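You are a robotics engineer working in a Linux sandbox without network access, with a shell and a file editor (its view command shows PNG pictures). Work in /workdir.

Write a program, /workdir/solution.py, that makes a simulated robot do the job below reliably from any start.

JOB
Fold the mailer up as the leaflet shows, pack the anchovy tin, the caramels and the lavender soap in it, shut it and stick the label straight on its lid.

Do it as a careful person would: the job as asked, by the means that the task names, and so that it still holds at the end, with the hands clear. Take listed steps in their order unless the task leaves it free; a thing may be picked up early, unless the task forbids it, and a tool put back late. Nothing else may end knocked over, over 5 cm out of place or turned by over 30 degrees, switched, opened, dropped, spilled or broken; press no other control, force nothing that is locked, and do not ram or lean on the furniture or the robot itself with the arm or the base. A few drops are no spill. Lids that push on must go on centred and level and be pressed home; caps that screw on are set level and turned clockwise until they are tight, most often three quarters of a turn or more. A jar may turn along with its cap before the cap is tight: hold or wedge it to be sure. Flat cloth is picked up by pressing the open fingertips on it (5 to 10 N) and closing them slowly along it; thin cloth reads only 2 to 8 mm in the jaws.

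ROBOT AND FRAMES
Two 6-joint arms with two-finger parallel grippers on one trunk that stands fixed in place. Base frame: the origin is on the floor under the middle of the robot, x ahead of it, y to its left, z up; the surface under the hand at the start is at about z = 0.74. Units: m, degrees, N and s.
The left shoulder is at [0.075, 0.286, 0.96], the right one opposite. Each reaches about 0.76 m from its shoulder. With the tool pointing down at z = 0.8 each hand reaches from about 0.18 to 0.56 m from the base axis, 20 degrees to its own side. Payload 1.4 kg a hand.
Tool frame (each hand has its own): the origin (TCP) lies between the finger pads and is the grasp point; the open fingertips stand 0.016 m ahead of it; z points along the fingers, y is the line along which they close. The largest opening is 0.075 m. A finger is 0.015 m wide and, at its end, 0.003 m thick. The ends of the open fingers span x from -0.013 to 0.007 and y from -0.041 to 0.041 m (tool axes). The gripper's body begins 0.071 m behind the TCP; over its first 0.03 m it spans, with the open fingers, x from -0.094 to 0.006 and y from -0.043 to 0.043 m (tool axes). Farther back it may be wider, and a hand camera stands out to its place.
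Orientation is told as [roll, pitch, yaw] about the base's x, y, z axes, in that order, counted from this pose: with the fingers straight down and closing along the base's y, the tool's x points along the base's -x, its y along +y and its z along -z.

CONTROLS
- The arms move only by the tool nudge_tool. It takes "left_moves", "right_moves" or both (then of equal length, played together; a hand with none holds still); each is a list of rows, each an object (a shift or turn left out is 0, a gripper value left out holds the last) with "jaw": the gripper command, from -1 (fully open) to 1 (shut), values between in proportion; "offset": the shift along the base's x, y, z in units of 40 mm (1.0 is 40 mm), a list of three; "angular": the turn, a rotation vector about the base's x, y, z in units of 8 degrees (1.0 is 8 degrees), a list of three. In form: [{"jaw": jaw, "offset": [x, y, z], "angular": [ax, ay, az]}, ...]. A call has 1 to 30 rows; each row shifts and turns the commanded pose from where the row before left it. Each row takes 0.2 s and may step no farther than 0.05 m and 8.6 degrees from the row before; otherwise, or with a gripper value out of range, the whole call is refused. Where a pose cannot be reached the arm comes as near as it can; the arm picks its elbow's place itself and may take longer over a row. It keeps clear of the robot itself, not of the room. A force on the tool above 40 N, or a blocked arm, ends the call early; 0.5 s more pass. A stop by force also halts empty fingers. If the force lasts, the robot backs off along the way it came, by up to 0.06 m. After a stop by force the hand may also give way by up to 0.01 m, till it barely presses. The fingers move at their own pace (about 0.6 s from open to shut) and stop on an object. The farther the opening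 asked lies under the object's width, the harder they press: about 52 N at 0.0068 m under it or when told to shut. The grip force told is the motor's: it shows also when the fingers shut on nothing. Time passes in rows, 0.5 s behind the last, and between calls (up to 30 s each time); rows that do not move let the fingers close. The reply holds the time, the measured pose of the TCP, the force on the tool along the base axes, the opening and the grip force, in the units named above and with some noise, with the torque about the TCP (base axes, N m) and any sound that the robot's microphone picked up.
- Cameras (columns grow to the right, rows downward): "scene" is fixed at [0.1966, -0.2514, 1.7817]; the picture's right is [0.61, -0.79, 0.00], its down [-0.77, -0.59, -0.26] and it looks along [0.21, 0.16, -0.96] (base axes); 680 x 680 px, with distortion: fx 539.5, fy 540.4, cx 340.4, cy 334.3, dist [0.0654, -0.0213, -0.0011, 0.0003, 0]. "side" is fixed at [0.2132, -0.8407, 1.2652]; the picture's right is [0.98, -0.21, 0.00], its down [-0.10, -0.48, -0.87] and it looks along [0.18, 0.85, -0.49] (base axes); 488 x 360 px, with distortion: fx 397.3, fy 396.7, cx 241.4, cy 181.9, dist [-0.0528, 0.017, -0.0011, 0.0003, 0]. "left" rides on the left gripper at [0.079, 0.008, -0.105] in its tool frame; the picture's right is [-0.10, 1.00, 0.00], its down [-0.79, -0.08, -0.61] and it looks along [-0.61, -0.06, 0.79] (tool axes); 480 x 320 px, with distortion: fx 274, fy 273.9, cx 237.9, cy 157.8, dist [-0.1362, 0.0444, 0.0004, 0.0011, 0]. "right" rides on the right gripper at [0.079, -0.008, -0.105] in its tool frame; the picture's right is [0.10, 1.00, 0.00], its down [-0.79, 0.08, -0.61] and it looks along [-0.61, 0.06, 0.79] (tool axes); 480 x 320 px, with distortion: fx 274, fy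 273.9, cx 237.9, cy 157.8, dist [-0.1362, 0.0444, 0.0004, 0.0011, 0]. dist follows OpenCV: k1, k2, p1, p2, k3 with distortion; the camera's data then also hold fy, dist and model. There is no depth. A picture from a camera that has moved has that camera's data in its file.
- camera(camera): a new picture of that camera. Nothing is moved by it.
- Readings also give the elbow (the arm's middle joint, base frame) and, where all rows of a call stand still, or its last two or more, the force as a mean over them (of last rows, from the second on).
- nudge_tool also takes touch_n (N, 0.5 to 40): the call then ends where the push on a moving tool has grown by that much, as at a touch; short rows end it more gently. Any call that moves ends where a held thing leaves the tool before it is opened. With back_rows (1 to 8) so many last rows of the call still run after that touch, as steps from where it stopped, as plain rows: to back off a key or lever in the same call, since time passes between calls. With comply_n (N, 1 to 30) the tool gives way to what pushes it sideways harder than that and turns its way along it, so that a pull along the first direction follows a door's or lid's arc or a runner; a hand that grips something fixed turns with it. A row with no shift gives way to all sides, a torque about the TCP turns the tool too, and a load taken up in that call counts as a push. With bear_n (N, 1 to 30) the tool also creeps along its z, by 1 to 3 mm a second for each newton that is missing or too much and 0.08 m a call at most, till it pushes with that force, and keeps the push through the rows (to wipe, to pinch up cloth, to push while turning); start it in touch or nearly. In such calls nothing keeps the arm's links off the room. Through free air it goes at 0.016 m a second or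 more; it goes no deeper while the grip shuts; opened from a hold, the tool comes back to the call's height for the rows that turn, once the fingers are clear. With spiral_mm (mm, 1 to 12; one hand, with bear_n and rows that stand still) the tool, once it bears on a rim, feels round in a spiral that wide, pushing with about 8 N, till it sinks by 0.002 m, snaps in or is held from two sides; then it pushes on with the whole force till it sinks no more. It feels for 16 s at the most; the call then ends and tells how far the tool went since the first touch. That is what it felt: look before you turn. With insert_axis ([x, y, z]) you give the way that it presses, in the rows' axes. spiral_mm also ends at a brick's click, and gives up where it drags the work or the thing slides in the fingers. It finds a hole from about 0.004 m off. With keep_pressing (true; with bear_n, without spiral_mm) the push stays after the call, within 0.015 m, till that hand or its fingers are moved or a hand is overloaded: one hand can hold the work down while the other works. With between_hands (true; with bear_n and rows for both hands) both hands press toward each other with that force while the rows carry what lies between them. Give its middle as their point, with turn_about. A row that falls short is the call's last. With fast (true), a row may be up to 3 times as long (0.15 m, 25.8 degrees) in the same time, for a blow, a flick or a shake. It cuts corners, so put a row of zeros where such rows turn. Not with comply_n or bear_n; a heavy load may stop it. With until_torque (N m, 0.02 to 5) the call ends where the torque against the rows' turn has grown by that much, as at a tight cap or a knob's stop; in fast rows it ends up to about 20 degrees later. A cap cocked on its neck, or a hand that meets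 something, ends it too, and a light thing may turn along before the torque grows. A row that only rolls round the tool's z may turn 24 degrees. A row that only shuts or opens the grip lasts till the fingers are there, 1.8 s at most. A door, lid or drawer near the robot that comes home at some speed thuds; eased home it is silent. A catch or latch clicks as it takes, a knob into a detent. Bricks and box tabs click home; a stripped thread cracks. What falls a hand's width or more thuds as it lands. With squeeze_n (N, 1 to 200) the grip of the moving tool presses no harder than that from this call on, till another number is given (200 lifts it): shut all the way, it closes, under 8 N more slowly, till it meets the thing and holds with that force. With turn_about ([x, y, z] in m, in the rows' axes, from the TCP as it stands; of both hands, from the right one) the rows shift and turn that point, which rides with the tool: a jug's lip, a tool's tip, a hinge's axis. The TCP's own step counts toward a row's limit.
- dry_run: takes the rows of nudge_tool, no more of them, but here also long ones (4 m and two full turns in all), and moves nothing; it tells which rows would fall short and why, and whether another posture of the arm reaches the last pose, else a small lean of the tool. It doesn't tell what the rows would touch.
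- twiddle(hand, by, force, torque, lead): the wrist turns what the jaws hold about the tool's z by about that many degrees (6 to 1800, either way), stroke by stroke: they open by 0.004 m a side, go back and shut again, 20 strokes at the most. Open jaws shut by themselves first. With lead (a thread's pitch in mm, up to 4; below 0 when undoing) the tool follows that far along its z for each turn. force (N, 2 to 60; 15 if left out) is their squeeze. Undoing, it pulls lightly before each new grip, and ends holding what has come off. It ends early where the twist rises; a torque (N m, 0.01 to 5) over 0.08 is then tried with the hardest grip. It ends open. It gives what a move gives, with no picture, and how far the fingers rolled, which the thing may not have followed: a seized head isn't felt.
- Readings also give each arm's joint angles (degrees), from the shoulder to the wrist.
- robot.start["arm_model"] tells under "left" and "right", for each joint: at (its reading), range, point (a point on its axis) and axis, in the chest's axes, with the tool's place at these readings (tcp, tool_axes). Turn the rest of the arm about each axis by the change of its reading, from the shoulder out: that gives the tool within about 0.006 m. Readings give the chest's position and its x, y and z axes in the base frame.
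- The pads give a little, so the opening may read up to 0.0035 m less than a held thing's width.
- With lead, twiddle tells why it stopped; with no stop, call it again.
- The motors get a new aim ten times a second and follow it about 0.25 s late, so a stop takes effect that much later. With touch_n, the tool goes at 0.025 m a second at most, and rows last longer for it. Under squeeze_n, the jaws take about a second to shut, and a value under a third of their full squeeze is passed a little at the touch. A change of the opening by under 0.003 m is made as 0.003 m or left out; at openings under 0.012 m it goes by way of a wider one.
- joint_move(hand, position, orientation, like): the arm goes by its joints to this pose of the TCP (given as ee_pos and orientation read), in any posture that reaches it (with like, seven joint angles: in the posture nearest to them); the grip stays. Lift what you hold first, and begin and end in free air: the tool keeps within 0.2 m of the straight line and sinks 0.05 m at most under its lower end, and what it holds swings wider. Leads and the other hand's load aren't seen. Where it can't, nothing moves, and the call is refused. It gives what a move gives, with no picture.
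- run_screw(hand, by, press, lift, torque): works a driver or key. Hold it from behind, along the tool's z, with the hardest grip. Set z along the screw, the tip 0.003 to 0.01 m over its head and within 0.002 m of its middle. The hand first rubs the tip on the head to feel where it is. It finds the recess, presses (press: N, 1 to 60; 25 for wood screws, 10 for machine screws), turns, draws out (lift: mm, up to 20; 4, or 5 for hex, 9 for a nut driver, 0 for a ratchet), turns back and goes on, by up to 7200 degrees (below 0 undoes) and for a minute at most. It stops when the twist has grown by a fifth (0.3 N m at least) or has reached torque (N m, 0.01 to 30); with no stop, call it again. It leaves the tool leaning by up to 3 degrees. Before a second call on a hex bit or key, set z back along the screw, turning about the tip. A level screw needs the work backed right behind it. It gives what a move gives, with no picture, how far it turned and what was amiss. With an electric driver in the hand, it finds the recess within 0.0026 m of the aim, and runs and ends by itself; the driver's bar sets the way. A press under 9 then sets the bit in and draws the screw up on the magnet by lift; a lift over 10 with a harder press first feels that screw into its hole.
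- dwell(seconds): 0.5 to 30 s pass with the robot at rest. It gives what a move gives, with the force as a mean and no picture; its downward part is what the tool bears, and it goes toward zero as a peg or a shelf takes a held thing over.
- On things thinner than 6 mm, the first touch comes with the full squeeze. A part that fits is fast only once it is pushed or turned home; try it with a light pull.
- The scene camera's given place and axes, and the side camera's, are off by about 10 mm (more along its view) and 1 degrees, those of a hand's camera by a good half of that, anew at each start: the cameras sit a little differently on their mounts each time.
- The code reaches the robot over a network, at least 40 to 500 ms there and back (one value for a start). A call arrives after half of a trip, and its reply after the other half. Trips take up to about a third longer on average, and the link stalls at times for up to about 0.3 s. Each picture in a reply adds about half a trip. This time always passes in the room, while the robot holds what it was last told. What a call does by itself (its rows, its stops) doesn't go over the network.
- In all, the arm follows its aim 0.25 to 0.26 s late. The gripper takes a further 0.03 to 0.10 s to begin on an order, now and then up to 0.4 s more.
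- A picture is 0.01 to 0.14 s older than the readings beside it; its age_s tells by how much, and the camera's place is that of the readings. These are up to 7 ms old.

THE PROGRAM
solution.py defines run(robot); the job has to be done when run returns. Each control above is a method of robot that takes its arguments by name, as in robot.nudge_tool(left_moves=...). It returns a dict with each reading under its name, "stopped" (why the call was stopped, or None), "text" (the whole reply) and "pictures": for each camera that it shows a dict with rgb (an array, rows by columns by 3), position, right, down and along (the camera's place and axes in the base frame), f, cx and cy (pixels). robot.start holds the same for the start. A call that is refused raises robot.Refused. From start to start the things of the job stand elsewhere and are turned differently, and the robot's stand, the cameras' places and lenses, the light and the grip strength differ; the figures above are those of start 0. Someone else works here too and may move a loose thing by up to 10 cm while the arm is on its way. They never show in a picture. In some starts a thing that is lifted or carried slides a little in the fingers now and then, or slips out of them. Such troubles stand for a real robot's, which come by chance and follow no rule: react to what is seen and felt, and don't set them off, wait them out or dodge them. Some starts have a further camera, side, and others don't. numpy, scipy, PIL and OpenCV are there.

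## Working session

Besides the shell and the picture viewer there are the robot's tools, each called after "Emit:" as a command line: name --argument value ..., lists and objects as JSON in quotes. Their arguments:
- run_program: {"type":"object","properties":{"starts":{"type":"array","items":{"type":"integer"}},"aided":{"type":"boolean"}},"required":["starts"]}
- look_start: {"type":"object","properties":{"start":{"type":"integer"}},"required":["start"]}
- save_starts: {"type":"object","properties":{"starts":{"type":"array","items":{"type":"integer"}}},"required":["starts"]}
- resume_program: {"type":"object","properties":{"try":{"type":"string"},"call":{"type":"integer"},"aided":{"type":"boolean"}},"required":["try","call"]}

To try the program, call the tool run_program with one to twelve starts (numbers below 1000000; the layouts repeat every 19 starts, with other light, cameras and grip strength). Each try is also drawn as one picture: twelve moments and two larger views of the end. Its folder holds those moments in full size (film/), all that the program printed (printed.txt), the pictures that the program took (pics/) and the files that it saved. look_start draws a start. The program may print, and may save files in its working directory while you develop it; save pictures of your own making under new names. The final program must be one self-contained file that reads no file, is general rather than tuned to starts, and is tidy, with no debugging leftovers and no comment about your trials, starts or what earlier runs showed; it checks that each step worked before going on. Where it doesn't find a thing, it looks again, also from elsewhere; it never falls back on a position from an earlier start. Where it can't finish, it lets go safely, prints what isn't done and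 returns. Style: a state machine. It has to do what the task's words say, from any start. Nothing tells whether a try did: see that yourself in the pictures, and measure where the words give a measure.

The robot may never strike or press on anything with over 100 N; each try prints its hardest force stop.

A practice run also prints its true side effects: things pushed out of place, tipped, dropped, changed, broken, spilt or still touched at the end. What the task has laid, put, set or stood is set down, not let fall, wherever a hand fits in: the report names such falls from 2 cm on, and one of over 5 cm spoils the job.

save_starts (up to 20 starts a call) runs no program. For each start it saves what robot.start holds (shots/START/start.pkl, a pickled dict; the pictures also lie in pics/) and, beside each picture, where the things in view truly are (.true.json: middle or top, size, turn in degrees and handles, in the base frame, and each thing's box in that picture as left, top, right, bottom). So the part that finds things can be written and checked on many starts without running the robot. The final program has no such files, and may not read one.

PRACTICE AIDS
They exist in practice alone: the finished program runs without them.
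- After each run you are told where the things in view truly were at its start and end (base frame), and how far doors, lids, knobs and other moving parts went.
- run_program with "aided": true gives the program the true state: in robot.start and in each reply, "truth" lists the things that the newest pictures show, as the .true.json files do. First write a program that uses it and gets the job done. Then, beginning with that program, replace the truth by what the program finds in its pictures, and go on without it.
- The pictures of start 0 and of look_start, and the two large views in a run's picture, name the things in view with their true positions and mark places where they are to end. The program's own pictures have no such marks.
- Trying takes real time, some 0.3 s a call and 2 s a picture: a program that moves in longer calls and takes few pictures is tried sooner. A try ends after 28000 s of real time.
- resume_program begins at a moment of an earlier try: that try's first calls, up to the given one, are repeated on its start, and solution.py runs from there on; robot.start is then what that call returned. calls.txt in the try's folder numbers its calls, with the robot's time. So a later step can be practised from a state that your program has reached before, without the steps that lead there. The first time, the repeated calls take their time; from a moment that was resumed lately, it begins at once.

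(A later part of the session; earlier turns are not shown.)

```bash
cd /workdir; cat src/e_fold.py
```

```text
# ---------------------------------------------------------------- folding

def pad(R, facing, opening=0.075):
    """The inner corner of that fingertip whose pad faces the given way."""
    return SPINE - np.array([0, opening / 2, 0]) * np.sign(R[:, 1] @ facing)


def behind_edge(T, edge, R, tip, depth):
    """The tool pose in which a finger lies against an edge of the panel T and reaches behind it."""
    along = R[:, 2] - max(0.0, R[:, 2] @ T[:3, 2]) * T[:3, 2]
    return tip_at(place(T, edge) + depth * unit(along), R, tip)


FLANK = np.array([-0.016, 0, 0.004])  # a point on the fingers' slanting edge
PALM = np.array([0.005, 0, -0.071])  # the edge of the gripper's body, between the fingers


class Folder(Worker):
    """The moves that fold the mailer up. The hand that is named works; the other holds."""

    def __init__(self, hands):
        super().__init__(hands)
        self.locked, self.folds, self.holder = set(), {}, None

    def hold(self, hand, x, y, R, force=20.0, height=0.1, raised=0.0):
        """Press the mailer down with the shut fingers, at a spot that may be raised by so much till then."""
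        self.approach(hand, tip_at([x, y, 0.015 + raised], R), height, SHUT)
        self.holder = hand
        self.go(hand, tip_at([x, y, CARD], R), step=0.005, push=-3 * UP)
        self.press(hand, -force * UP)

    def hold_strip(self, hand):
        self.hold(hand, -0.008, SIDE[hand] * 0.142, sided(hand, 30, 4, -33), 22)

    def let_go(self, hand, height=0.1):
        """Ease the push, and draw the fingers back along their length."""
        self.press(hand, -2 * UP)
        here = self.hands[hand].pose
        back = -here[:3, 2] / max(0.5, -here[2, 2])
        self.hands.go(hand, shifted(here, 0.012 * UP), step=0.006)
        self.hands.go(hand, shifted(here, 0.012 * UP + (height - 0.012) * back))

    def reach_edge(self, hand, edge, inward, R, force):
        """Set an open finger on the table beside a flat panel and push its pad against the cut edge.

        Gives the height at which the fingertip reads there.
        """
        arm = self.hands[hand]
        arm.contact = tip = pad(R, inward)
        for down in (3.0, 4.5, 6.0):
            self.go(hand, tip_at(edge - 0.011 * inward + 0.008 * UP, R, tip), step=0.008, rest=1, free=True)
            self.go(hand, tip_at(edge - 0.008 * inward, R, tip), step=0.003, push=-3 * UP, rest=1)
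            ground = np.clip(place(arm.pose, tip)[2] - TABLE, -0.004, 0.005)
            self.trace("down", hand, tip)
            self.go(hand, tip_at(edge + ground * UP, R, tip), step=0.002, push=(2 + down / 2) * inward - down * UP)
            self.press(hand, force * inward - down * UP)
            self.trace("edge", hand, tip)
            if place(arm.pose, tip)[2] - TABLE < ground + 0.0006:
                break
            self.press(hand, -1.0 * UP)
        self.press(hand, force * inward + 0.5 * UP)
        return ground

    def swing(self, hand, crease, goal, station, force=0.0, most=10.0, step=6.0, gain=150.0, rows=3):
        """Turn a crease to an angle; station(angle) gives the pose, the way the panel moves and a further push.

        The push that the crease needs is found on the way, from how far the fingertip trails, and is given
        back; None tells that the finger has slipped off the edge against which it pushed.
        """
        arm, start = self.hands[hand], self.angles[crease]
        marks = np.linspace(start, goal, int(abs(goal - start) / step) + 2)
        for last, mark in zip(marks, marks[1:]):
            poses, normals, pushes = zip(*[station(a) for a in np.linspace(last, mark, rows + 1)[1:]])
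            self.angles[crease] = mark
            for _ in range(3):
                self.follow({hand: poses}, pushes={hand: [p + force * n for p, n in zip(pushes, normals)]})
                miss = (place(arm.goal, arm.contact) - place(arm.pose, arm.contact)) @ self.box[:3, :3]
                self.trace(f"swing {mark:.0f} force {force:.1f}", hand, arm.contact)
                if length(pushes[-1]) > 5 and miss @ unit(pushes[-1]) < -0.022:
                    return None
                lag = miss @ normals[-1]
                spent, force = force >= most, np.clip(force + gain * lag, 0.0, most)
                if lag < 0.006 or spent or not gain:
                    break
                poses, normals, pushes = poses[-1:] * 2, normals[-1:] * 2, pushes[-1:] * 2
        return force

    def set_crease(self, hand, crease, station, force, seconds=8.0):
        """Hold a fold till it has set, and ease it back to where it will rest."""
        fold = self.folds[crease] = self.angles[crease]
        self.hands.call("dwell", seconds=seconds)
        self.trace("held", hand, self.hands[hand].contact)
        rest = 0.62 * (fold - 5)
        angles = np.linspace(fold, rest - 4, int((fold - rest) / 6) + 2)[1:]
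        poses, normals, _ = zip(*[station(a) for a in angles])
        self.angles[crease] = rest
        self.follow({hand: poses}, pushes={hand: [n * force * max(0.0, (a - rest) / (fold - rest) - 0.3) for a, n in zip(angles, normals)]})

    def pry(self, hand, crease, station, lift, step):
        """Lift a flat panel by the grip of a pad on its cut edge, so far that it stays a little raised."""
        self.swing(hand, crease, step / 2, station, 0.5, gain=0, rows=4)
        if self.swing(hand, crease, lift, station, 1.5, most=3, step=step, gain=50, rows=4) is not None:
            self.hands.call("dwell", seconds=3)
            self.swing(hand, crease, 10, station, 0.0, gain=0, step=2 * step, rows=5)

    def leave(self, hand, away, distance=0.04):
        """Move off a panel, and back along the fingers."""
        arm = self.hands[hand]
        off = shifted(arm.goal, self.box[:3, :3] @ away)
        self.hands.go(hand, off, shifted(off, -distance * off[:3, 2]), step=0.015)
        arm.contact = TIP

    # ------------------------------------------------------------ front and back

    def crease_walls(self, hand):
        """Crease the back wall by lifting all that lies before it, and the front wall on the way down."""
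        s, helper = SIDE[hand], OTHER[hand]
        edge, ground = np.array([-0.1208, s * 0.036, 0.0]), 0.0

        def lifted(a):
            return inverse(folded({"back": a})["back"])

        def prying(a):
            T, R = lifted(a), sided(hand, -97, 5, -15)
            return tip_at(place(T, edge) + ground * UP, R, pad(R, AHEAD)), T[:3, 2], 8 * T[:3, 0]

        def resting(a):
            T, R = lifted(a), sided(hand, -92, 24, -24)
            return behind_edge(T, edge, R, pad(R, AHEAD), 0.018), T[:3, 2], T[:3, 0] * np.interp(a, [20, 50], [2.5, 0])

        def on_floor(a):
            return tip_at(place(lifted(a), [0.015, -s * 0.02, CARD + 0.001]), sided(helper, np.interp(a, [10, 35], [-20, -65]), 0, -32))

        bent = self.angles["back"]
        self.approach(hand, shifted(prying(0)[0] if bent < 3 else resting(bent)[0], [-0.012 - 0.0003 * bent, 0, 0.03]), 0.06, OPEN)
        self.hold(helper, 0.092, -s * 0.02, sided(helper, -72, -5, -40), 20, 0.08, 0.0008 * bent * (self.sight.root == "floor"))
        self.sight.root = "back"
        for lift in (38, 42, 44):
            if self.angles["back"] < 3:
                ground = self.reach_edge(hand, edge, AHEAD, prying(0)[0][:3, :3], 8)
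                self.pry(hand, "back", prying, lift, 7)
                self.leave(hand, -0.012 * AHEAD, 0.0)
                self.check({("back",): (0, 24)})
        self.expect(self.angles["back"] > 5, "the front edge of the blank didn't come up")
        first = self.angles["back"] = max(self.angles["back"] - 1, 7)
        self.go(hand, shifted(resting(first)[0], [-0.02, 0, 0]), step=0.01, rest=1, free=True)
        self.hands[hand].contact = pad(resting(first)[0][:3, :3], AHEAD)
        self.go(hand, resting(first)[0], step=0.004, push=resting(first)[2])
        self.press(helper, -14 * UP)
        force = self.swing(hand, "back", 72, resting, 1.0, most=3, step=8, gain=50, rows=4)
        self.set_crease(hand, "back", resting, force, 6)

        rest = self.angles["back"]
        self.let_go(helper, 0.06)
        self.go(helper, shifted(on_floor(rest), 0.02 * UP), on_floor(rest), step=0.015, rest=1)
        down = np.linspace(rest, 7, 12)
        self.follow({helper: [on_floor(a) for a in down], hand: [resting(a - 1)[0] for a in down]})
        self.trace("tipped", hand, self.hands[hand].contact)
        self.sight.root, self.angles["front"] = "floor", 20.0
        station = self.front_station(hand, 0.036, 3.0, 0.075)
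        pose, normal, push = station(20)
        self.follow({helper: line(on_floor(7), on_floor(0), 0.0012), hand: [pose] * 5}, pushes={helper: -22 * UP, hand: push + 2 * normal})
        self.trace("pressed", hand, self.hands[hand].contact)
        self.swing(hand, "front", 40, station, 2.5, most=8, step=5, gain=150)
        self.press(helper, -15 * UP)
        force = self.swing(hand, "front", 70, station, 2.5, most=5, step=8, gain=100)
        self.set_crease(hand, "front", station, force, 5)
        self.leave(hand, -0.008 * AHEAD, 0.03)
        self.let_go(helper, 0.08)

    @staticmethod
    def front_station(hand, y, along, opening):
        def station(a):
            T = folded({"front": a})["front"]
            R = sided(hand, np.interp(a, [70, 150], [-92, -102]), np.interp(a, [60, 110, 150], [24, 12, 17]), -22)
            edge = [np.interp(a, [110, 150], [-0.1208, -0.114]), SIDE[hand] * y, 0]
            return behind_edge(T, edge, R, pad(R, AHEAD, opening), 0.015), T[:3, 2], T[:3, 0] * np.interp(a, [25, 55], [along, 0])
        return station

    def overfold_front(self, hand, fold):
        """Push the front wall far over, so that it springs back to upright."""
        helper, station = OTHER[hand], self.front_station(hand, 0.06, 1.5, 0.04)
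        self.hold(helper, 0.018, SIDE[helper] * 0.083, sided(helper, 90, 5, -40), 18)
        self.approach(hand, shifted(station(self.angles["front"])[0], [-0.012, 0, 0]), 0.09, jaws_at(0.04))
        self.hands[hand].contact = pad(station(0)[0][:3, :3], AHEAD, 0.04)
        force = self.swing(hand, "front", fold, station, 1.0, most=5, step=10, gain=100)
        self.set_crease(hand, "front", station, force)
        self.leave(hand, -0.012 * AHEAD)
        self.let_go(helper, 0.08)

    def overfold_back(self, hand, fold):
        """Push the back wall over by a wing of the lid, and farther on by the foot of the lid."""
        s, helper = SIDE[hand], OTHER[hand]

        def station(a):
            T = folded({**self.angles, "back": a})["lid"]
            R = sided(hand, 30, np.interp(a, [45, 80], [16, 3]), np.interp(a, [60, 110], [-58, -45]))
            return behind_edge(T, [0.185, s * 0.14, 0], R, SPINE, np.interp(a, [35, 60, 102, 130], [0.016, 0.025, 0.03, 0.08])), T[:3, 2], np.zeros(3)

        if fold < 110:
            self.hold(helper, -0.025, -s * 0.045, sided(helper, -90, 16, -28), 15)
        else:
            self.hold_strip(helper)
        self.approach(hand, shifted(station(self.angles["back"] - 6)[0], s * 0.045 * LEFT), 0.05, SHUT)
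        self.go(hand, station(self.angles["back"] - 6)[0], step=0.015, rest=1, free=True)
        self.trace("behind", hand, SPINE)
        self.hands[hand].contact = SPINE
        force = self.swing(hand, "back", fold, station, 0.5, most=5, step=8, gain=80)
        self.set_crease(hand, "back", station, force)
        self.go(hand, tip_at(place(station(self.angles["back"] - 6)[0], TIP) + s * 0.05 * LEFT, sided(hand, 30, 16, -50)))
        self.hands[hand].contact = TIP
        self.let_go(helper, 0.08)

    # ------------------------------------------------------------ ears

    def fold_ear(self, hand, end, fold):
        """Push an ear round low down, where the push hardly moves its wall."""
        s, ear, helper = SIDE[hand], f"{hand} {end} ear", OTHER[hand]
        x, swings = {"front": (-0.075, [(58, 20, -13), (60, 16, -18), (50, 16, -17)]),
                     "back": (0.075, [(40, -12, -30), (52, 12, -31), (62, 20, -29)])}[end]

        def station(a):
            T = folded({**self.angles, ear: a})[ear]
            R = sided(hand, *[np.interp(a, [0, 70, 145], k) for k in zip(*swings)])
            return tip_at(place(T, [x, s * 0.138, -0.005]), R), T[:3, 2], np.zeros(3)

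        self.hold_strip(helper)
        self.approach(hand, shifted(station(self.angles[ear] - 18)[0], [0, 0.04 * s, 0.02]), 0.05, SHUT)
        self.go(hand, station(self.angles[ear] - 18)[0], step=0.012, rest=1, free=True)
        force = self.swing(hand, ear, fold, station, 0.7, most=3, step=10, gain=80)
        self.set_crease(hand, ear, station, min(force, 1.2))
        self.leave(hand, -0.012 * station(self.angles[ear])[1], 0.08)
        self.let_go(helper)

    # ------------------------------------------------------------ sides

    def bend_side(self, hand, outer, roll):
        """Take a side strip to be bent so; gives the pose of its inner wall."""
        self.angles.update({hand + " outer": outer, hand + " top": roll / 2, hand + " inner": roll / 2})
        return folded(self.angles)[hand + " inner"]

    def strip_end(self, hand):
        """How high the end of a side strip stands."""
        return place(folded(self.angles)[hand + " inner"], [0, SIDE[hand] * 0.227, 0])[2]

    def pry_side(self, hand):
        """Lift the end of a flat strip by its cut edge, far enough for it to stay a little raised."""
        s, ground = SIDE[hand], 0.0
        edge, inward, R = np.array([-0.014, s * 0.227, 0.0]), -s * LEFT, sided(hand, 4, 21, -5)

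        def prying(a):
            end = place(self.bend_side(hand, 1, 2 * a), edge)
            chord = unit(np.array([edge[0], s * 0.0983, 0]) - end)
            return tip_at(end + ground * UP, R, pad(R, inward)), s * np.cross(chord, AHEAD), chord * np.interp(a, [15, 25], [9, 7])

        self.approach(hand, shifted(prying(0)[0], -0.012 * inward + 0.03 * UP), 0.06, OPEN)
        ground = self.reach_edge(hand, edge, inward, R, 9)
        self.angles[hand + " inner"] = 0.0
        self.pry(hand, hand + " inner", prying, 22, 4.5)
        self.leave(hand, -0.015 * inward, 0.0)
        self.check({(hand + " top", hand + " inner"): (0, 22)})

    def raise_side(self, hand):
        """Get a finger under the raised end of a strip, pinch it, and crease its outer wall."""
        s, arm, helper = SIDE[hand], self.hands[hand], OTHER[hand]
        edge, inward, opening = np.array([-0.005, s * 0.227, 0.0]), -s * LEFT, 0.05

        def under(k):
            T = self.bend_side(hand, outer + k * (18 - outer), roll + k * (24 - roll))
            R = sided(hand, 0, 15, np.interp(k, [0, 1], [-32, -42]))
            depth = min(0.03, (place(T, edge)[2] - 0.003) / -R[2, 2])
            return behind_edge(T, edge, R, pad(R, inward, opening), depth), T[:3, 2], -s * T[:3, 1]

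        def pinched(*bends):
            T = self.bend_side(hand, *bends)
            return tip_at(place(T, [-0.002, s * 0.197, CARD / 2]), T[:3, :3] @ rx(-s * 90) @ aim(0, 20, 0))

        self.hold(helper, 0.025, -s * 0.032, sided(helper, -99, 22, -27), 24)
        for _ in range(3):
            if self.strip_end(hand) < 0.011:
                self.pry_side(hand)
        self.expect(self.strip_end(hand) >= 0.011, f"the end of the {hand} strip didn't come up")
        outer, roll = self.angles[hand + " outer"], self.angles[hand + " top"] + self.angles[hand + " inner"]
        first = under(0)[0]
        if length(place(self.box @ first, TIP) - arm.tip) > 0.07:
            self.approach(hand, shifted(first, -0.025 * inward + 0.02 * UP), 0.06, jaws_at(opening))
        self.go(hand, shifted(first, -0.025 * inward + 0.002 * UP), step=0.01, jaw=jaws_at(opening), rest=1, free=True)
        arm.contact = pad(first[:3, :3], inward, opening)
        self.go(hand, first, step=0.005, push=1.5 * inward)
        self.trace("under", hand, arm.contact)
        for k in (0.33, 0.66, 1.0):
            pose, normal, push = under(k)
            self.go(hand, pose, step=0.006, push=push + 1.2 * normal)
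        arm.contact = TIP
        self.go(hand, pinched(25, 27), step=0.004, jaw=SHUT, squeeze_n=20, rest=4)
        self.trace(f"pinched {arm.opening}", hand)
        for stops in (np.linspace((25, 27), (55, 16), 8), np.linspace((55, 16), (86, 8), 8)):
            self.follow({hand: [pinched(*a) for a in stops[1:]]}, pushes={hand: 1.5 * inward})
        self.hands.call("dwell", seconds=6)
        self.trace("held", hand)
        self.follow({hand: [pinched(*a) for a in np.linspace((86, 8), (50, 16), 8)[1:]]})
        self.hands.grip(hand, jaws_at(0.03), squeeze_n=200)
        self.leave(hand, np.zeros(3), 0.05)
        self.let_go(helper)

    def draw_ears(self, hand, twist):
        """Lay the open fingers across two ears and close them: that pulls the front and the back upright."""
        s, R = SIDE[hand], rz(-SIDE[hand] * twist) @ sided(hand, 90, 0, -46)
        heights, openings = np.linspace(0.063, 0.053, 11), np.linspace(0.066, 0.032, 11)
        over = [tip_at([-0.002, s * 0.101, z], R, FLANK) for z in heights]
        self.approach(hand, shifted(over[0], 0.012 * UP), 0.10, jaws_at(openings[0]))
        self.hands[hand].contact, self.holder = FLANK, hand
        self.go(hand, over[0], step=0.004, push=-2 * UP)
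        self.press(hand, -7 * UP)
        self.follow({hand: over[1:]}, {hand: jaws_at(openings[1:])}, {hand: -12 * UP}, rest=2)
        self.trace("drawn", hand, FLANK)
        self.angles.update(front=90.0, back=88.0)

    @staticmethod
    def on_side(hand, x, twist):
        """The pose in which the shut fingers lie on top of a finished side."""
        return tip_at([x, SIDE[hand] * 0.092, 0.067], rz(-SIDE[hand] * twist) @ sided(hand, 90, 0, -43), FLANK)

    def press_side(self, hand, twist, force=25.0, x=-0.004):
        self.approach(hand, shifted(self.on_side(hand, x, twist), 0.013 * UP), 0.10, SHUT)
        self.hands[hand].contact, self.holder = FLANK, hand
        self.go(hand, self.on_side(hand, x, twist), step=0.004, push=-2 * UP)
        self.press(hand, -force * UP, 10)
        self.trace("home", hand, FLANK)

    def lift_off(self, hand):
        """Take the fingers off the top of a side."""
        self.press(hand, -2 * UP, 4)
        self.hands.go(hand, shifted(self.hands[hand].goal, 0.03 * UP), step=0.008)
        self.hands[hand].contact = TIP

    def roll_side(self, hand, twist):
        """One open finger turns the inner wall over and down while the other backs the outer wall; then they pinch the side."""
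        s, helper = SIDE[hand], OTHER[hand]
        # For each stop: the place of each fingertip outward and up (mm), the push outward and up (N), their place ahead and their lean.
        stops = [[172, 64, 211, 25, 0, 0, -8, 24], [150, 76, 189, 37, -0.7, 0.3, -8, 24], [122, 85, 161, 46, -1.2, 0.1, -8, 24],
                 [92, 85, 131, 46, -2.2, -1.2, -8, 24], [86, 80, 116, 50, -2.5, -2.6, -8, 26], [84, 73, 102, 55, -2.5, -4, -8, 28],
                 [84, 64, 100, 53, -2.5, -5, -6, 30], [83, 54, 100, 48, -2.5, -5, -2, 32], [78, 41, 100, 38, -1.5, -4, 6, 34],
                 [72, 26, 101, 26, -0.5, -3, 16, 36], [68, 14, 101, 14, 0, -2, 25, 38]]

        def station(stop):
            lead, trail = np.array([[stop[6], s * stop[0], stop[1]], [stop[6], s * stop[2], stop[3]]]) / 1000
            R = rx(-s * np.degrees(np.arctan2(stop[1] - stop[3], stop[2] - stop[0]))) @ aim(0, stop[7], 0)
            return tip_at((lead + trail) / 2, R), jaws_at(min(0.075, length(lead - trail))), [0, s * stop[4], stop[5]]

        if helper in self.locked:
            self.press_side(helper, twist, 20)
        else:
            self.draw_ears(helper, twist)
        first = station(stops[0])[0]
        self.approach(hand, shifted(first, [0, s * 0.035, 0.02]), 0.05, OPEN)
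        self.go(hand, first, rest=1, free=True)
        self.hands.heard = ""
        for last, stop in zip(stops, stops[1:]):
            poses, jaws, pushes = zip(*[station(k) for k in np.linspace(last, stop, 5)[1:]])
            self.follow({hand: poses}, {hand: jaws}, {hand: pushes}, squeeze_n=200)
            self.trace(f"rolled {stop[:4]} {self.hands[hand].opening}", hand)
        self.bend_side(hand, 90, 180)
        self.go(hand, station([90, 14, 99, 14, 0, 0, 25, 38])[0], step=0.002, jaw=SHUT, squeeze_n=20, push=-2 * UP, rest=3)
        self.trace(f"pinched {self.hands[hand].opening}", hand)
        self.lock_side(hand)
        self.hands.grip(hand, jaws_at(0.03), squeeze_n=200)
        self.go(hand, station(stops[7])[0], station(stops[4])[0], station(stops[2])[0], step=0.012, jaw=jaws_at(0.04))
        self.lift_off(helper)
        if hand not in self.locked:
            self.angles.update({hand + " outer": 52.0, hand + " top": 34.0, hand + " inner": 70.0})

    def lock_side(self, hand):
        """Tilt the hand that pinches a side till its palm presses on the top, and the tabs click into their slots."""
        def leaning(lean, height):
            return tip_at([-0.035, SIDE[hand] * 0.0945, height], aim(0, lean, 0), PALM)

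        self.hands[hand].contact = PALM
        self.go(hand, leaning(48, 0.075), step=0.003, jaw=SHUT, squeeze_n=6, push=-3 * UP, rest=2)
        self.trace(f"pressed 0 {self.hands[hand].opening}", hand, PALM)
        for force in (8, 14, 20, 26, 32):
            self.go(hand, leaning(48, 0.067), step=0.002, push=-force * UP, rest=4)
            self.trace(f"pressed {force} {self.hands[hand].opening} {attitude(self.hands[hand].pose[:3, :3])}", hand, PALM)
            self.take_views(["side"])
            if "click" in self.hands.heard:
                self.lock(hand)
                break
        self.press(hand, -2 * UP, 6)
        self.hands[hand].contact = TIP

    def lock(self, side):
        """A side that is locked holds its ears and the front and back walls square."""
        self.locked.add(side)
        self.square |= {"front", "back"} | {f"{side} {part}" for part in ("outer", "top", "inner", "front ear", "back ear")}
        self.angles.update(dict.fromkeys(self.square, 90.0))
```

Emit:
resume_program --try "077_start5" --call 549

```text
start 5: the program ran to its end; ended at 1206 s after 168 calls; force stops 0; side effects: none; picture: runs/078_start5/film.png
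truly, at the start (base frame, m): mailer middle [0.387, -0.059, 0.741], turned -102.0 degrees; anchovy tin middle [0.393, 0.273, 0.749], turned -74.0 degrees; mailer inside top [0.391, -0.06, 0.743], turned -102.0 degrees; caramels middle [0.613, 0.199, 0.749], turned 107.0 degrees; lavender soap middle [0.326, -0.37, 0.749], turned 77.0 degrees; label middle [0.448, -0.416, 0.815], turned -95.0 degrees; mailer left front ear middle [0.326, 0.078, 0.741], turned to -0.0 degrees (shut 90.0, open 0.0); mailer front wall middle [0.299, -0.04, 0.741], turned to 0.0 degrees (shut 90.0, open 0.0); mailer left outer wall middle [0.415, 0.068, 0.741], turned to -0.0 degrees (shut 90.0, open 0.0); mailer right front ear middle [0.274, -0.159, 0.741], turned to -0.0 degrees (shut 90.0, open 0.0); mailer left wall top middle [0.422, 0.102, 0.741], turned to 0.0 degrees (shut 90.0, open 0.0); mailer right outer wall middle [0.359, -0.186, 0.741], turned to -0.0 degrees (shut 90.0, open 0.0); mailer right wall top middle [0.352, -0.22, 0.741], turned to 0.0 degrees (shut 90.0, open 0.0); mailer left inner wall middle [0.429, 0.135, 0.741], turned to 0.0 degrees (shut 90.0, open 0.0); mailer right inner wall middle [0.345, -0.254, 0.741], turned to 0.0 degrees (shut 90.0, open 0.0); mailer right back ear middle [0.448, -0.197, 0.741], turned to 0.0 degrees (shut 90.0, open 0.0)
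truly, at the end (base frame, m): mailer middle [0.391, -0.007, 0.741], turned -90.0 degrees; anchovy tin middle [0.344, 0.448, 0.749], turned -74.0 degrees; mailer inside top [0.395, -0.007, 0.743], turned -90.0 degrees; caramels middle [0.613, 0.199, 0.749], turned 107.0 degrees; lavender soap middle [0.326, -0.37, 0.749], turned 77.0 degrees; label middle [0.448, -0.416, 0.815], turned -95.0 degrees; mailer right inner wall middle [0.39, -0.172, 0.813], turned to 27.8 degrees (shut 90.0, open 0.0); mailer right lid wing middle [0.481, -0.117, 0.859], turned to 0.0 degrees (shut 90.0, open 0.0); mailer left lid wing middle [0.479, 0.103, 0.859], turned to 4.8 degrees (shut 90.0, open 0.0); mailer right wall top middle [0.391, -0.157, 0.783], turned to 1.3 degrees (shut 90.0, open 0.0); mailer left inner wall middle [0.391, 0.192, 0.742], turned to 0.2 degrees (shut 90.0, open 0.0); mailer right front ear middle [0.353, -0.105, 0.775], turned to 83.3 degrees (shut 90.0, open 0.0); mailer right outer wall middle [0.391, -0.13, 0.761], turned to 38.2 degrees (shut 90.0, open 0.0); mailer right back ear middle [0.432, -0.105, 0.777], turned to 83.0 degrees (shut 90.0, open 0.0); mailer left wall top middle [0.391, 0.158, 0.742], turned to 0.4 degrees (shut 90.0, open 0.0); mailer left front ear middle [0.354, 0.091, 0.775], turned to 83.8 degrees (shut 90.0, open 0.0)
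truly, parts that move: mailer left front ear turns from 90 (shut) to 0 (open) degrees: -0 at the start, -24.8 to 141.5 on the way, 83.8 at the end; mailer front wall turns from 90 (shut) to 0 (open) degrees: 0 at the start, 0 to 145.3 on the way, 81.4 at the end; mailer left outer wall turns from 90 (shut) to 0 (open) degrees: -0 at the start, -0 to 2.6 on the way, 0 at the end; mailer right front ear turns from 90 (shut) to 0 (open) degrees: -0 at the start, -24.8 to 140.5 on the way, 83.3 at the end; mailer left wall top turns from 90 (shut) to 0 (open) degrees: 0 at the start, -0.2 to 0.4 on the way, 0.4 at the end; mailer right outer wall turns from 90 (shut) to 0 (open) degrees: -0 at the start, -0 to 76.1 on the way, 38.2 at the end; mailer right wall top turns from 90 (shut) to 0 (open) degrees: 0 at the start, 0 to 14.9 on the way, 1.3 at the end; mailer left inner wall turns from 90 (shut) to 0 (open) degrees: 0 at the start, 0 to 0.2 on the way, 0.2 at the end
```

```bash
cd /workdir; cat runs/078_start5/printed.txt | tail -30; cut -c1-220 runs/078_start5/trace.txt | tail -40; cat dev/rig2.py
```

```text
  [86] search mailer 0.35
  [86] SEE mailer UNSEEN 0.7s
  [91] search mailer 0.10
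  [91] SEE mailer UNSEEN 0.8s
  [96] search mailer 0.37
  [96] SEE mailer UNSEEN 0.8s
  !! not found: mailer ['advance', 'surveying', 'survey', 'seek', 'expect']
While surveying: not found: mailer
  [105] search mailer 0.17
  [105] SEE mailer UNSEEN 0.8s
  [110] search mailer 0.35
  [110] SEE mailer UNSEEN 0.8s
  [115] search mailer 0.10
  [115] SEE mailer UNSEEN 0.8s
  [120] search mailer 0.37
  [120] SEE mailer UNSEEN 0.8s
  !! not found: mailer ['advance', 'surveying', 'survey', 'seek', 'expect']
While surveying: not found: mailer
  [129] search mailer 0.17
  [129] SEE mailer UNSEEN 0.9s
  [134] search mailer 0.35
  [134] SEE mailer UNSEEN 0.8s
  [139] search mailer 0.10
  [139] SEE mailer UNSEEN 0.8s
  [144] search mailer 0.37
  [144] SEE mailer UNSEEN 0.8s
  !! not found: mailer ['advance', 'surveying', 'survey', 'seek', 'expect']
While surveying: not found: mailer
  [153] search mailer 0.17
  [153] SEE mailer UNSEEN 0.8s
  [158] search mailer 0.35
  [158] SEE mailer UNSEEN 0.8s
  [163] search mailer 0.10
  [163] SEE mailer UNSEEN 0.7s
  [168] search mailer 0.37
  [168] SEE mailer UNSEEN 0.8s
  !! not found: mailer ['advance', 'surveying', 'survey', 'seek', 'expect']
While surveying: not found: mailer
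END recovering 168 266s 13:01  | None
cpu 27s mem 129MB
"""Harness for the vision-driven program: tracing against truth, snapshots, look logs."""
from devrun import *
from sol import *
import time,copy,traceback
cv2.setNumThreads(1)
NAMES={'mailer front wall':'front','mailer back wall':'back','mailer lid':'lid','mailer tuck flap':'tuck'}
for h in HANDS:
    NAMES.update({f'mailer {h} front ear':f'{h} front ear',f'mailer {h} back ear':f'{h} back ear',f'mailer {h} lid wing':f'{h} wing',f'mailer {h} outer wall':f'{h} outer',f'mailer {h} wall top':f'{h} top',f'mailer {h} inner wall':f'{h} inner'})
AB={n:(''.join(w[0] for w in n.split()).upper()) for n in CREASES}
def true_pose(spy,n):
    t=spy.truth.get('label' if n=='feeder' else n)
    return t and on_table(*t['centre'][:2],t['yaw']+90*(n in('mailer','feeder','label')))
def _trace(self,text,hand=None,tip=TIP):
    spy=getattr(self.hands,'robot',None)
    if spy is None: return
    s=''
    if hand:
        a=self.hands[hand];I=inverse(self.box)
        s=f" {hand[0]} {place(I@a.pose,tip)*1e3} miss {(place(I@a.goal,tip)-place(I@a.pose,tip))*1e3} felt {I[:3,:3]@a.felt()}"
    print(f"  [{spy.n}] {text}{s}")
Worker.trace=_trace
_view=Sight.view
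def view(self,camera,picture=None):
    v=_view(self,camera,picture);spy=self.hands.robot;v.n=getattr(spy,'n',0)
    if hasattr(spy,'fresh'): v.fresh=set(spy.fresh)
    return v
Sight.view=view
_locate=Worker.locate
def locate(self,thing,stirred=0.0,slack={},anywhere=False):
    spy=self.hands.robot
    if spy is None: return _locate(self,thing,stirred,slack,anywhere)
    rec=(thing,stirred,slack,self.sight.state.copy(),self.sight.doubt.astype(np.float32),dict(self.sight.heights),self.sight.root,dict(self.angles),[v.n for v in self.views])
    for v in self.views:
        if v.n not in spy.views:
            w=copy.copy(v);w.rgb=cv2.imencode('.png',np.clip(v.rgb*150,0,255).astype(np.uint8))[1];w.hidden=cv2.imencode('.png',v.hidden.astype(np.uint8))[1];w.shades={};spy.views[v.n]=1;pickle.dump(('view',v.n,w),spy.looks)
    t0=time.time();ok=_locate(self,thing,stirred,slack,anywhere);fresh=set().union(*[v.fresh for v in self.views]);pickle.dump(('look',spy.n,rec,spy.truth,fresh),spy.looks);spy.looks.flush()
    s=f"  [{spy.n}] SEE {thing} {'' if ok else 'UNSEEN'}"
    if thing in self.sight.heights:
        P=self.sight.pose(thing);T=true_pose(spy,thing) if thing!='feeder' or not getattr(self,'peeled',0) else None;s+=' %.0f %.0f y%.1f'%(*P[:2,3]*1e3,heading(P))
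        if T is not None: s+=' err %.0f %.0f %.1f'%(*(P-T)[:2,3]*1e3,wrap(heading(P)-heading(T),180 if thing in GOODS else 360))
    if thing=='mailer':
        tr={NAMES[n]:t['now'] for n,t in spy.truth.items() if n in NAMES and n in fresh};last=spy.__dict__.setdefault('lastA',{})
        for c,a in self.angles.items():
            if abs(a-last.get(c,0))>2 or (c in tr and abs(a-tr[c])>4): s+=f" {AB[c]}={a:.0f}"+(f"({tr[c]:.0f})" if c in tr else '');last[c]=a
    print(s,'%.1fs'%(time.time()-t0));return ok
Worker.locate=locate
def top():
    return getattr(S,'Job',Worker)
def begin(robot,run=None,n=0):
    spy=Spy(robot,n);spy.views={};spy.looks=open('looks.pkl','wb');pickle.dump(('start',robot.start),spy.looks);sys.stdout=open('trace.txt','w',buffering=1)
    if run is None: w=top()(Hands(spy))
    else:
        w,tr=restore(run,n);w.__class__=top();w.hands.robot=spy;spy.truth={**tr,**spy.truth};w.views=[]
        if 'rolled' in w.__dict__: w.square=set();w.locked=set();[w.lock(h) for h in w.__dict__.pop('rolled')]
        for k,v in top()(w.hands).__dict__.items(): w.__dict__.setdefault(k,v)
    return w,spy
def keep(w):
    v=w.views;w.views=[];st=w.__dict__.pop('step',None);snap((w,w.hands.robot.truth),w.hands);w.views=v;w.step=st
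def drive(w,state='choosing',until=None,most=99,mishaps=3,tries=3):
    """Run the state machine; stop before a step whose name holds `until`."""
    spy=w.hands.robot;n=0;n0=spy.n;t0=time.time()
    try:
        while state:
            if state=='choosing' and spy.n>n0: keep(w)
            if state=='recovering' and w.mishaps>=mishaps or state=='arranging' and w.attempts[w.step.name]>tries: break
            if state=='arranging':
                n+=1
                if n>most or until and until in w.step.name: break
            if hasattr(w,'advance'): state=w.advance(state)
            else: state=getattr(w,state)()
    except Exception: traceback.print_exc(file=sys.stdout)
    finally: print('END',state,spy.n,'%.0fs'%(time.time()-t0),time.strftime('%H:%M'),spy.angles(),'|',spy.box());finish(spy)
_init=Trouble.__init__
def _ti(s,*a): _init(s,*a);print('  !!',*a,[f.name for f in traceback.extract_stack()][-6:-1])
Trouble.__init__=_ti
def finish(spy):
    import resource
    print('cpu %.0fs mem %dMB'%(time.process_time(),resource.getrusage(0).ru_maxrss/1024));sys.stdout.flush();sys.stdout=sys.__stdout__
```

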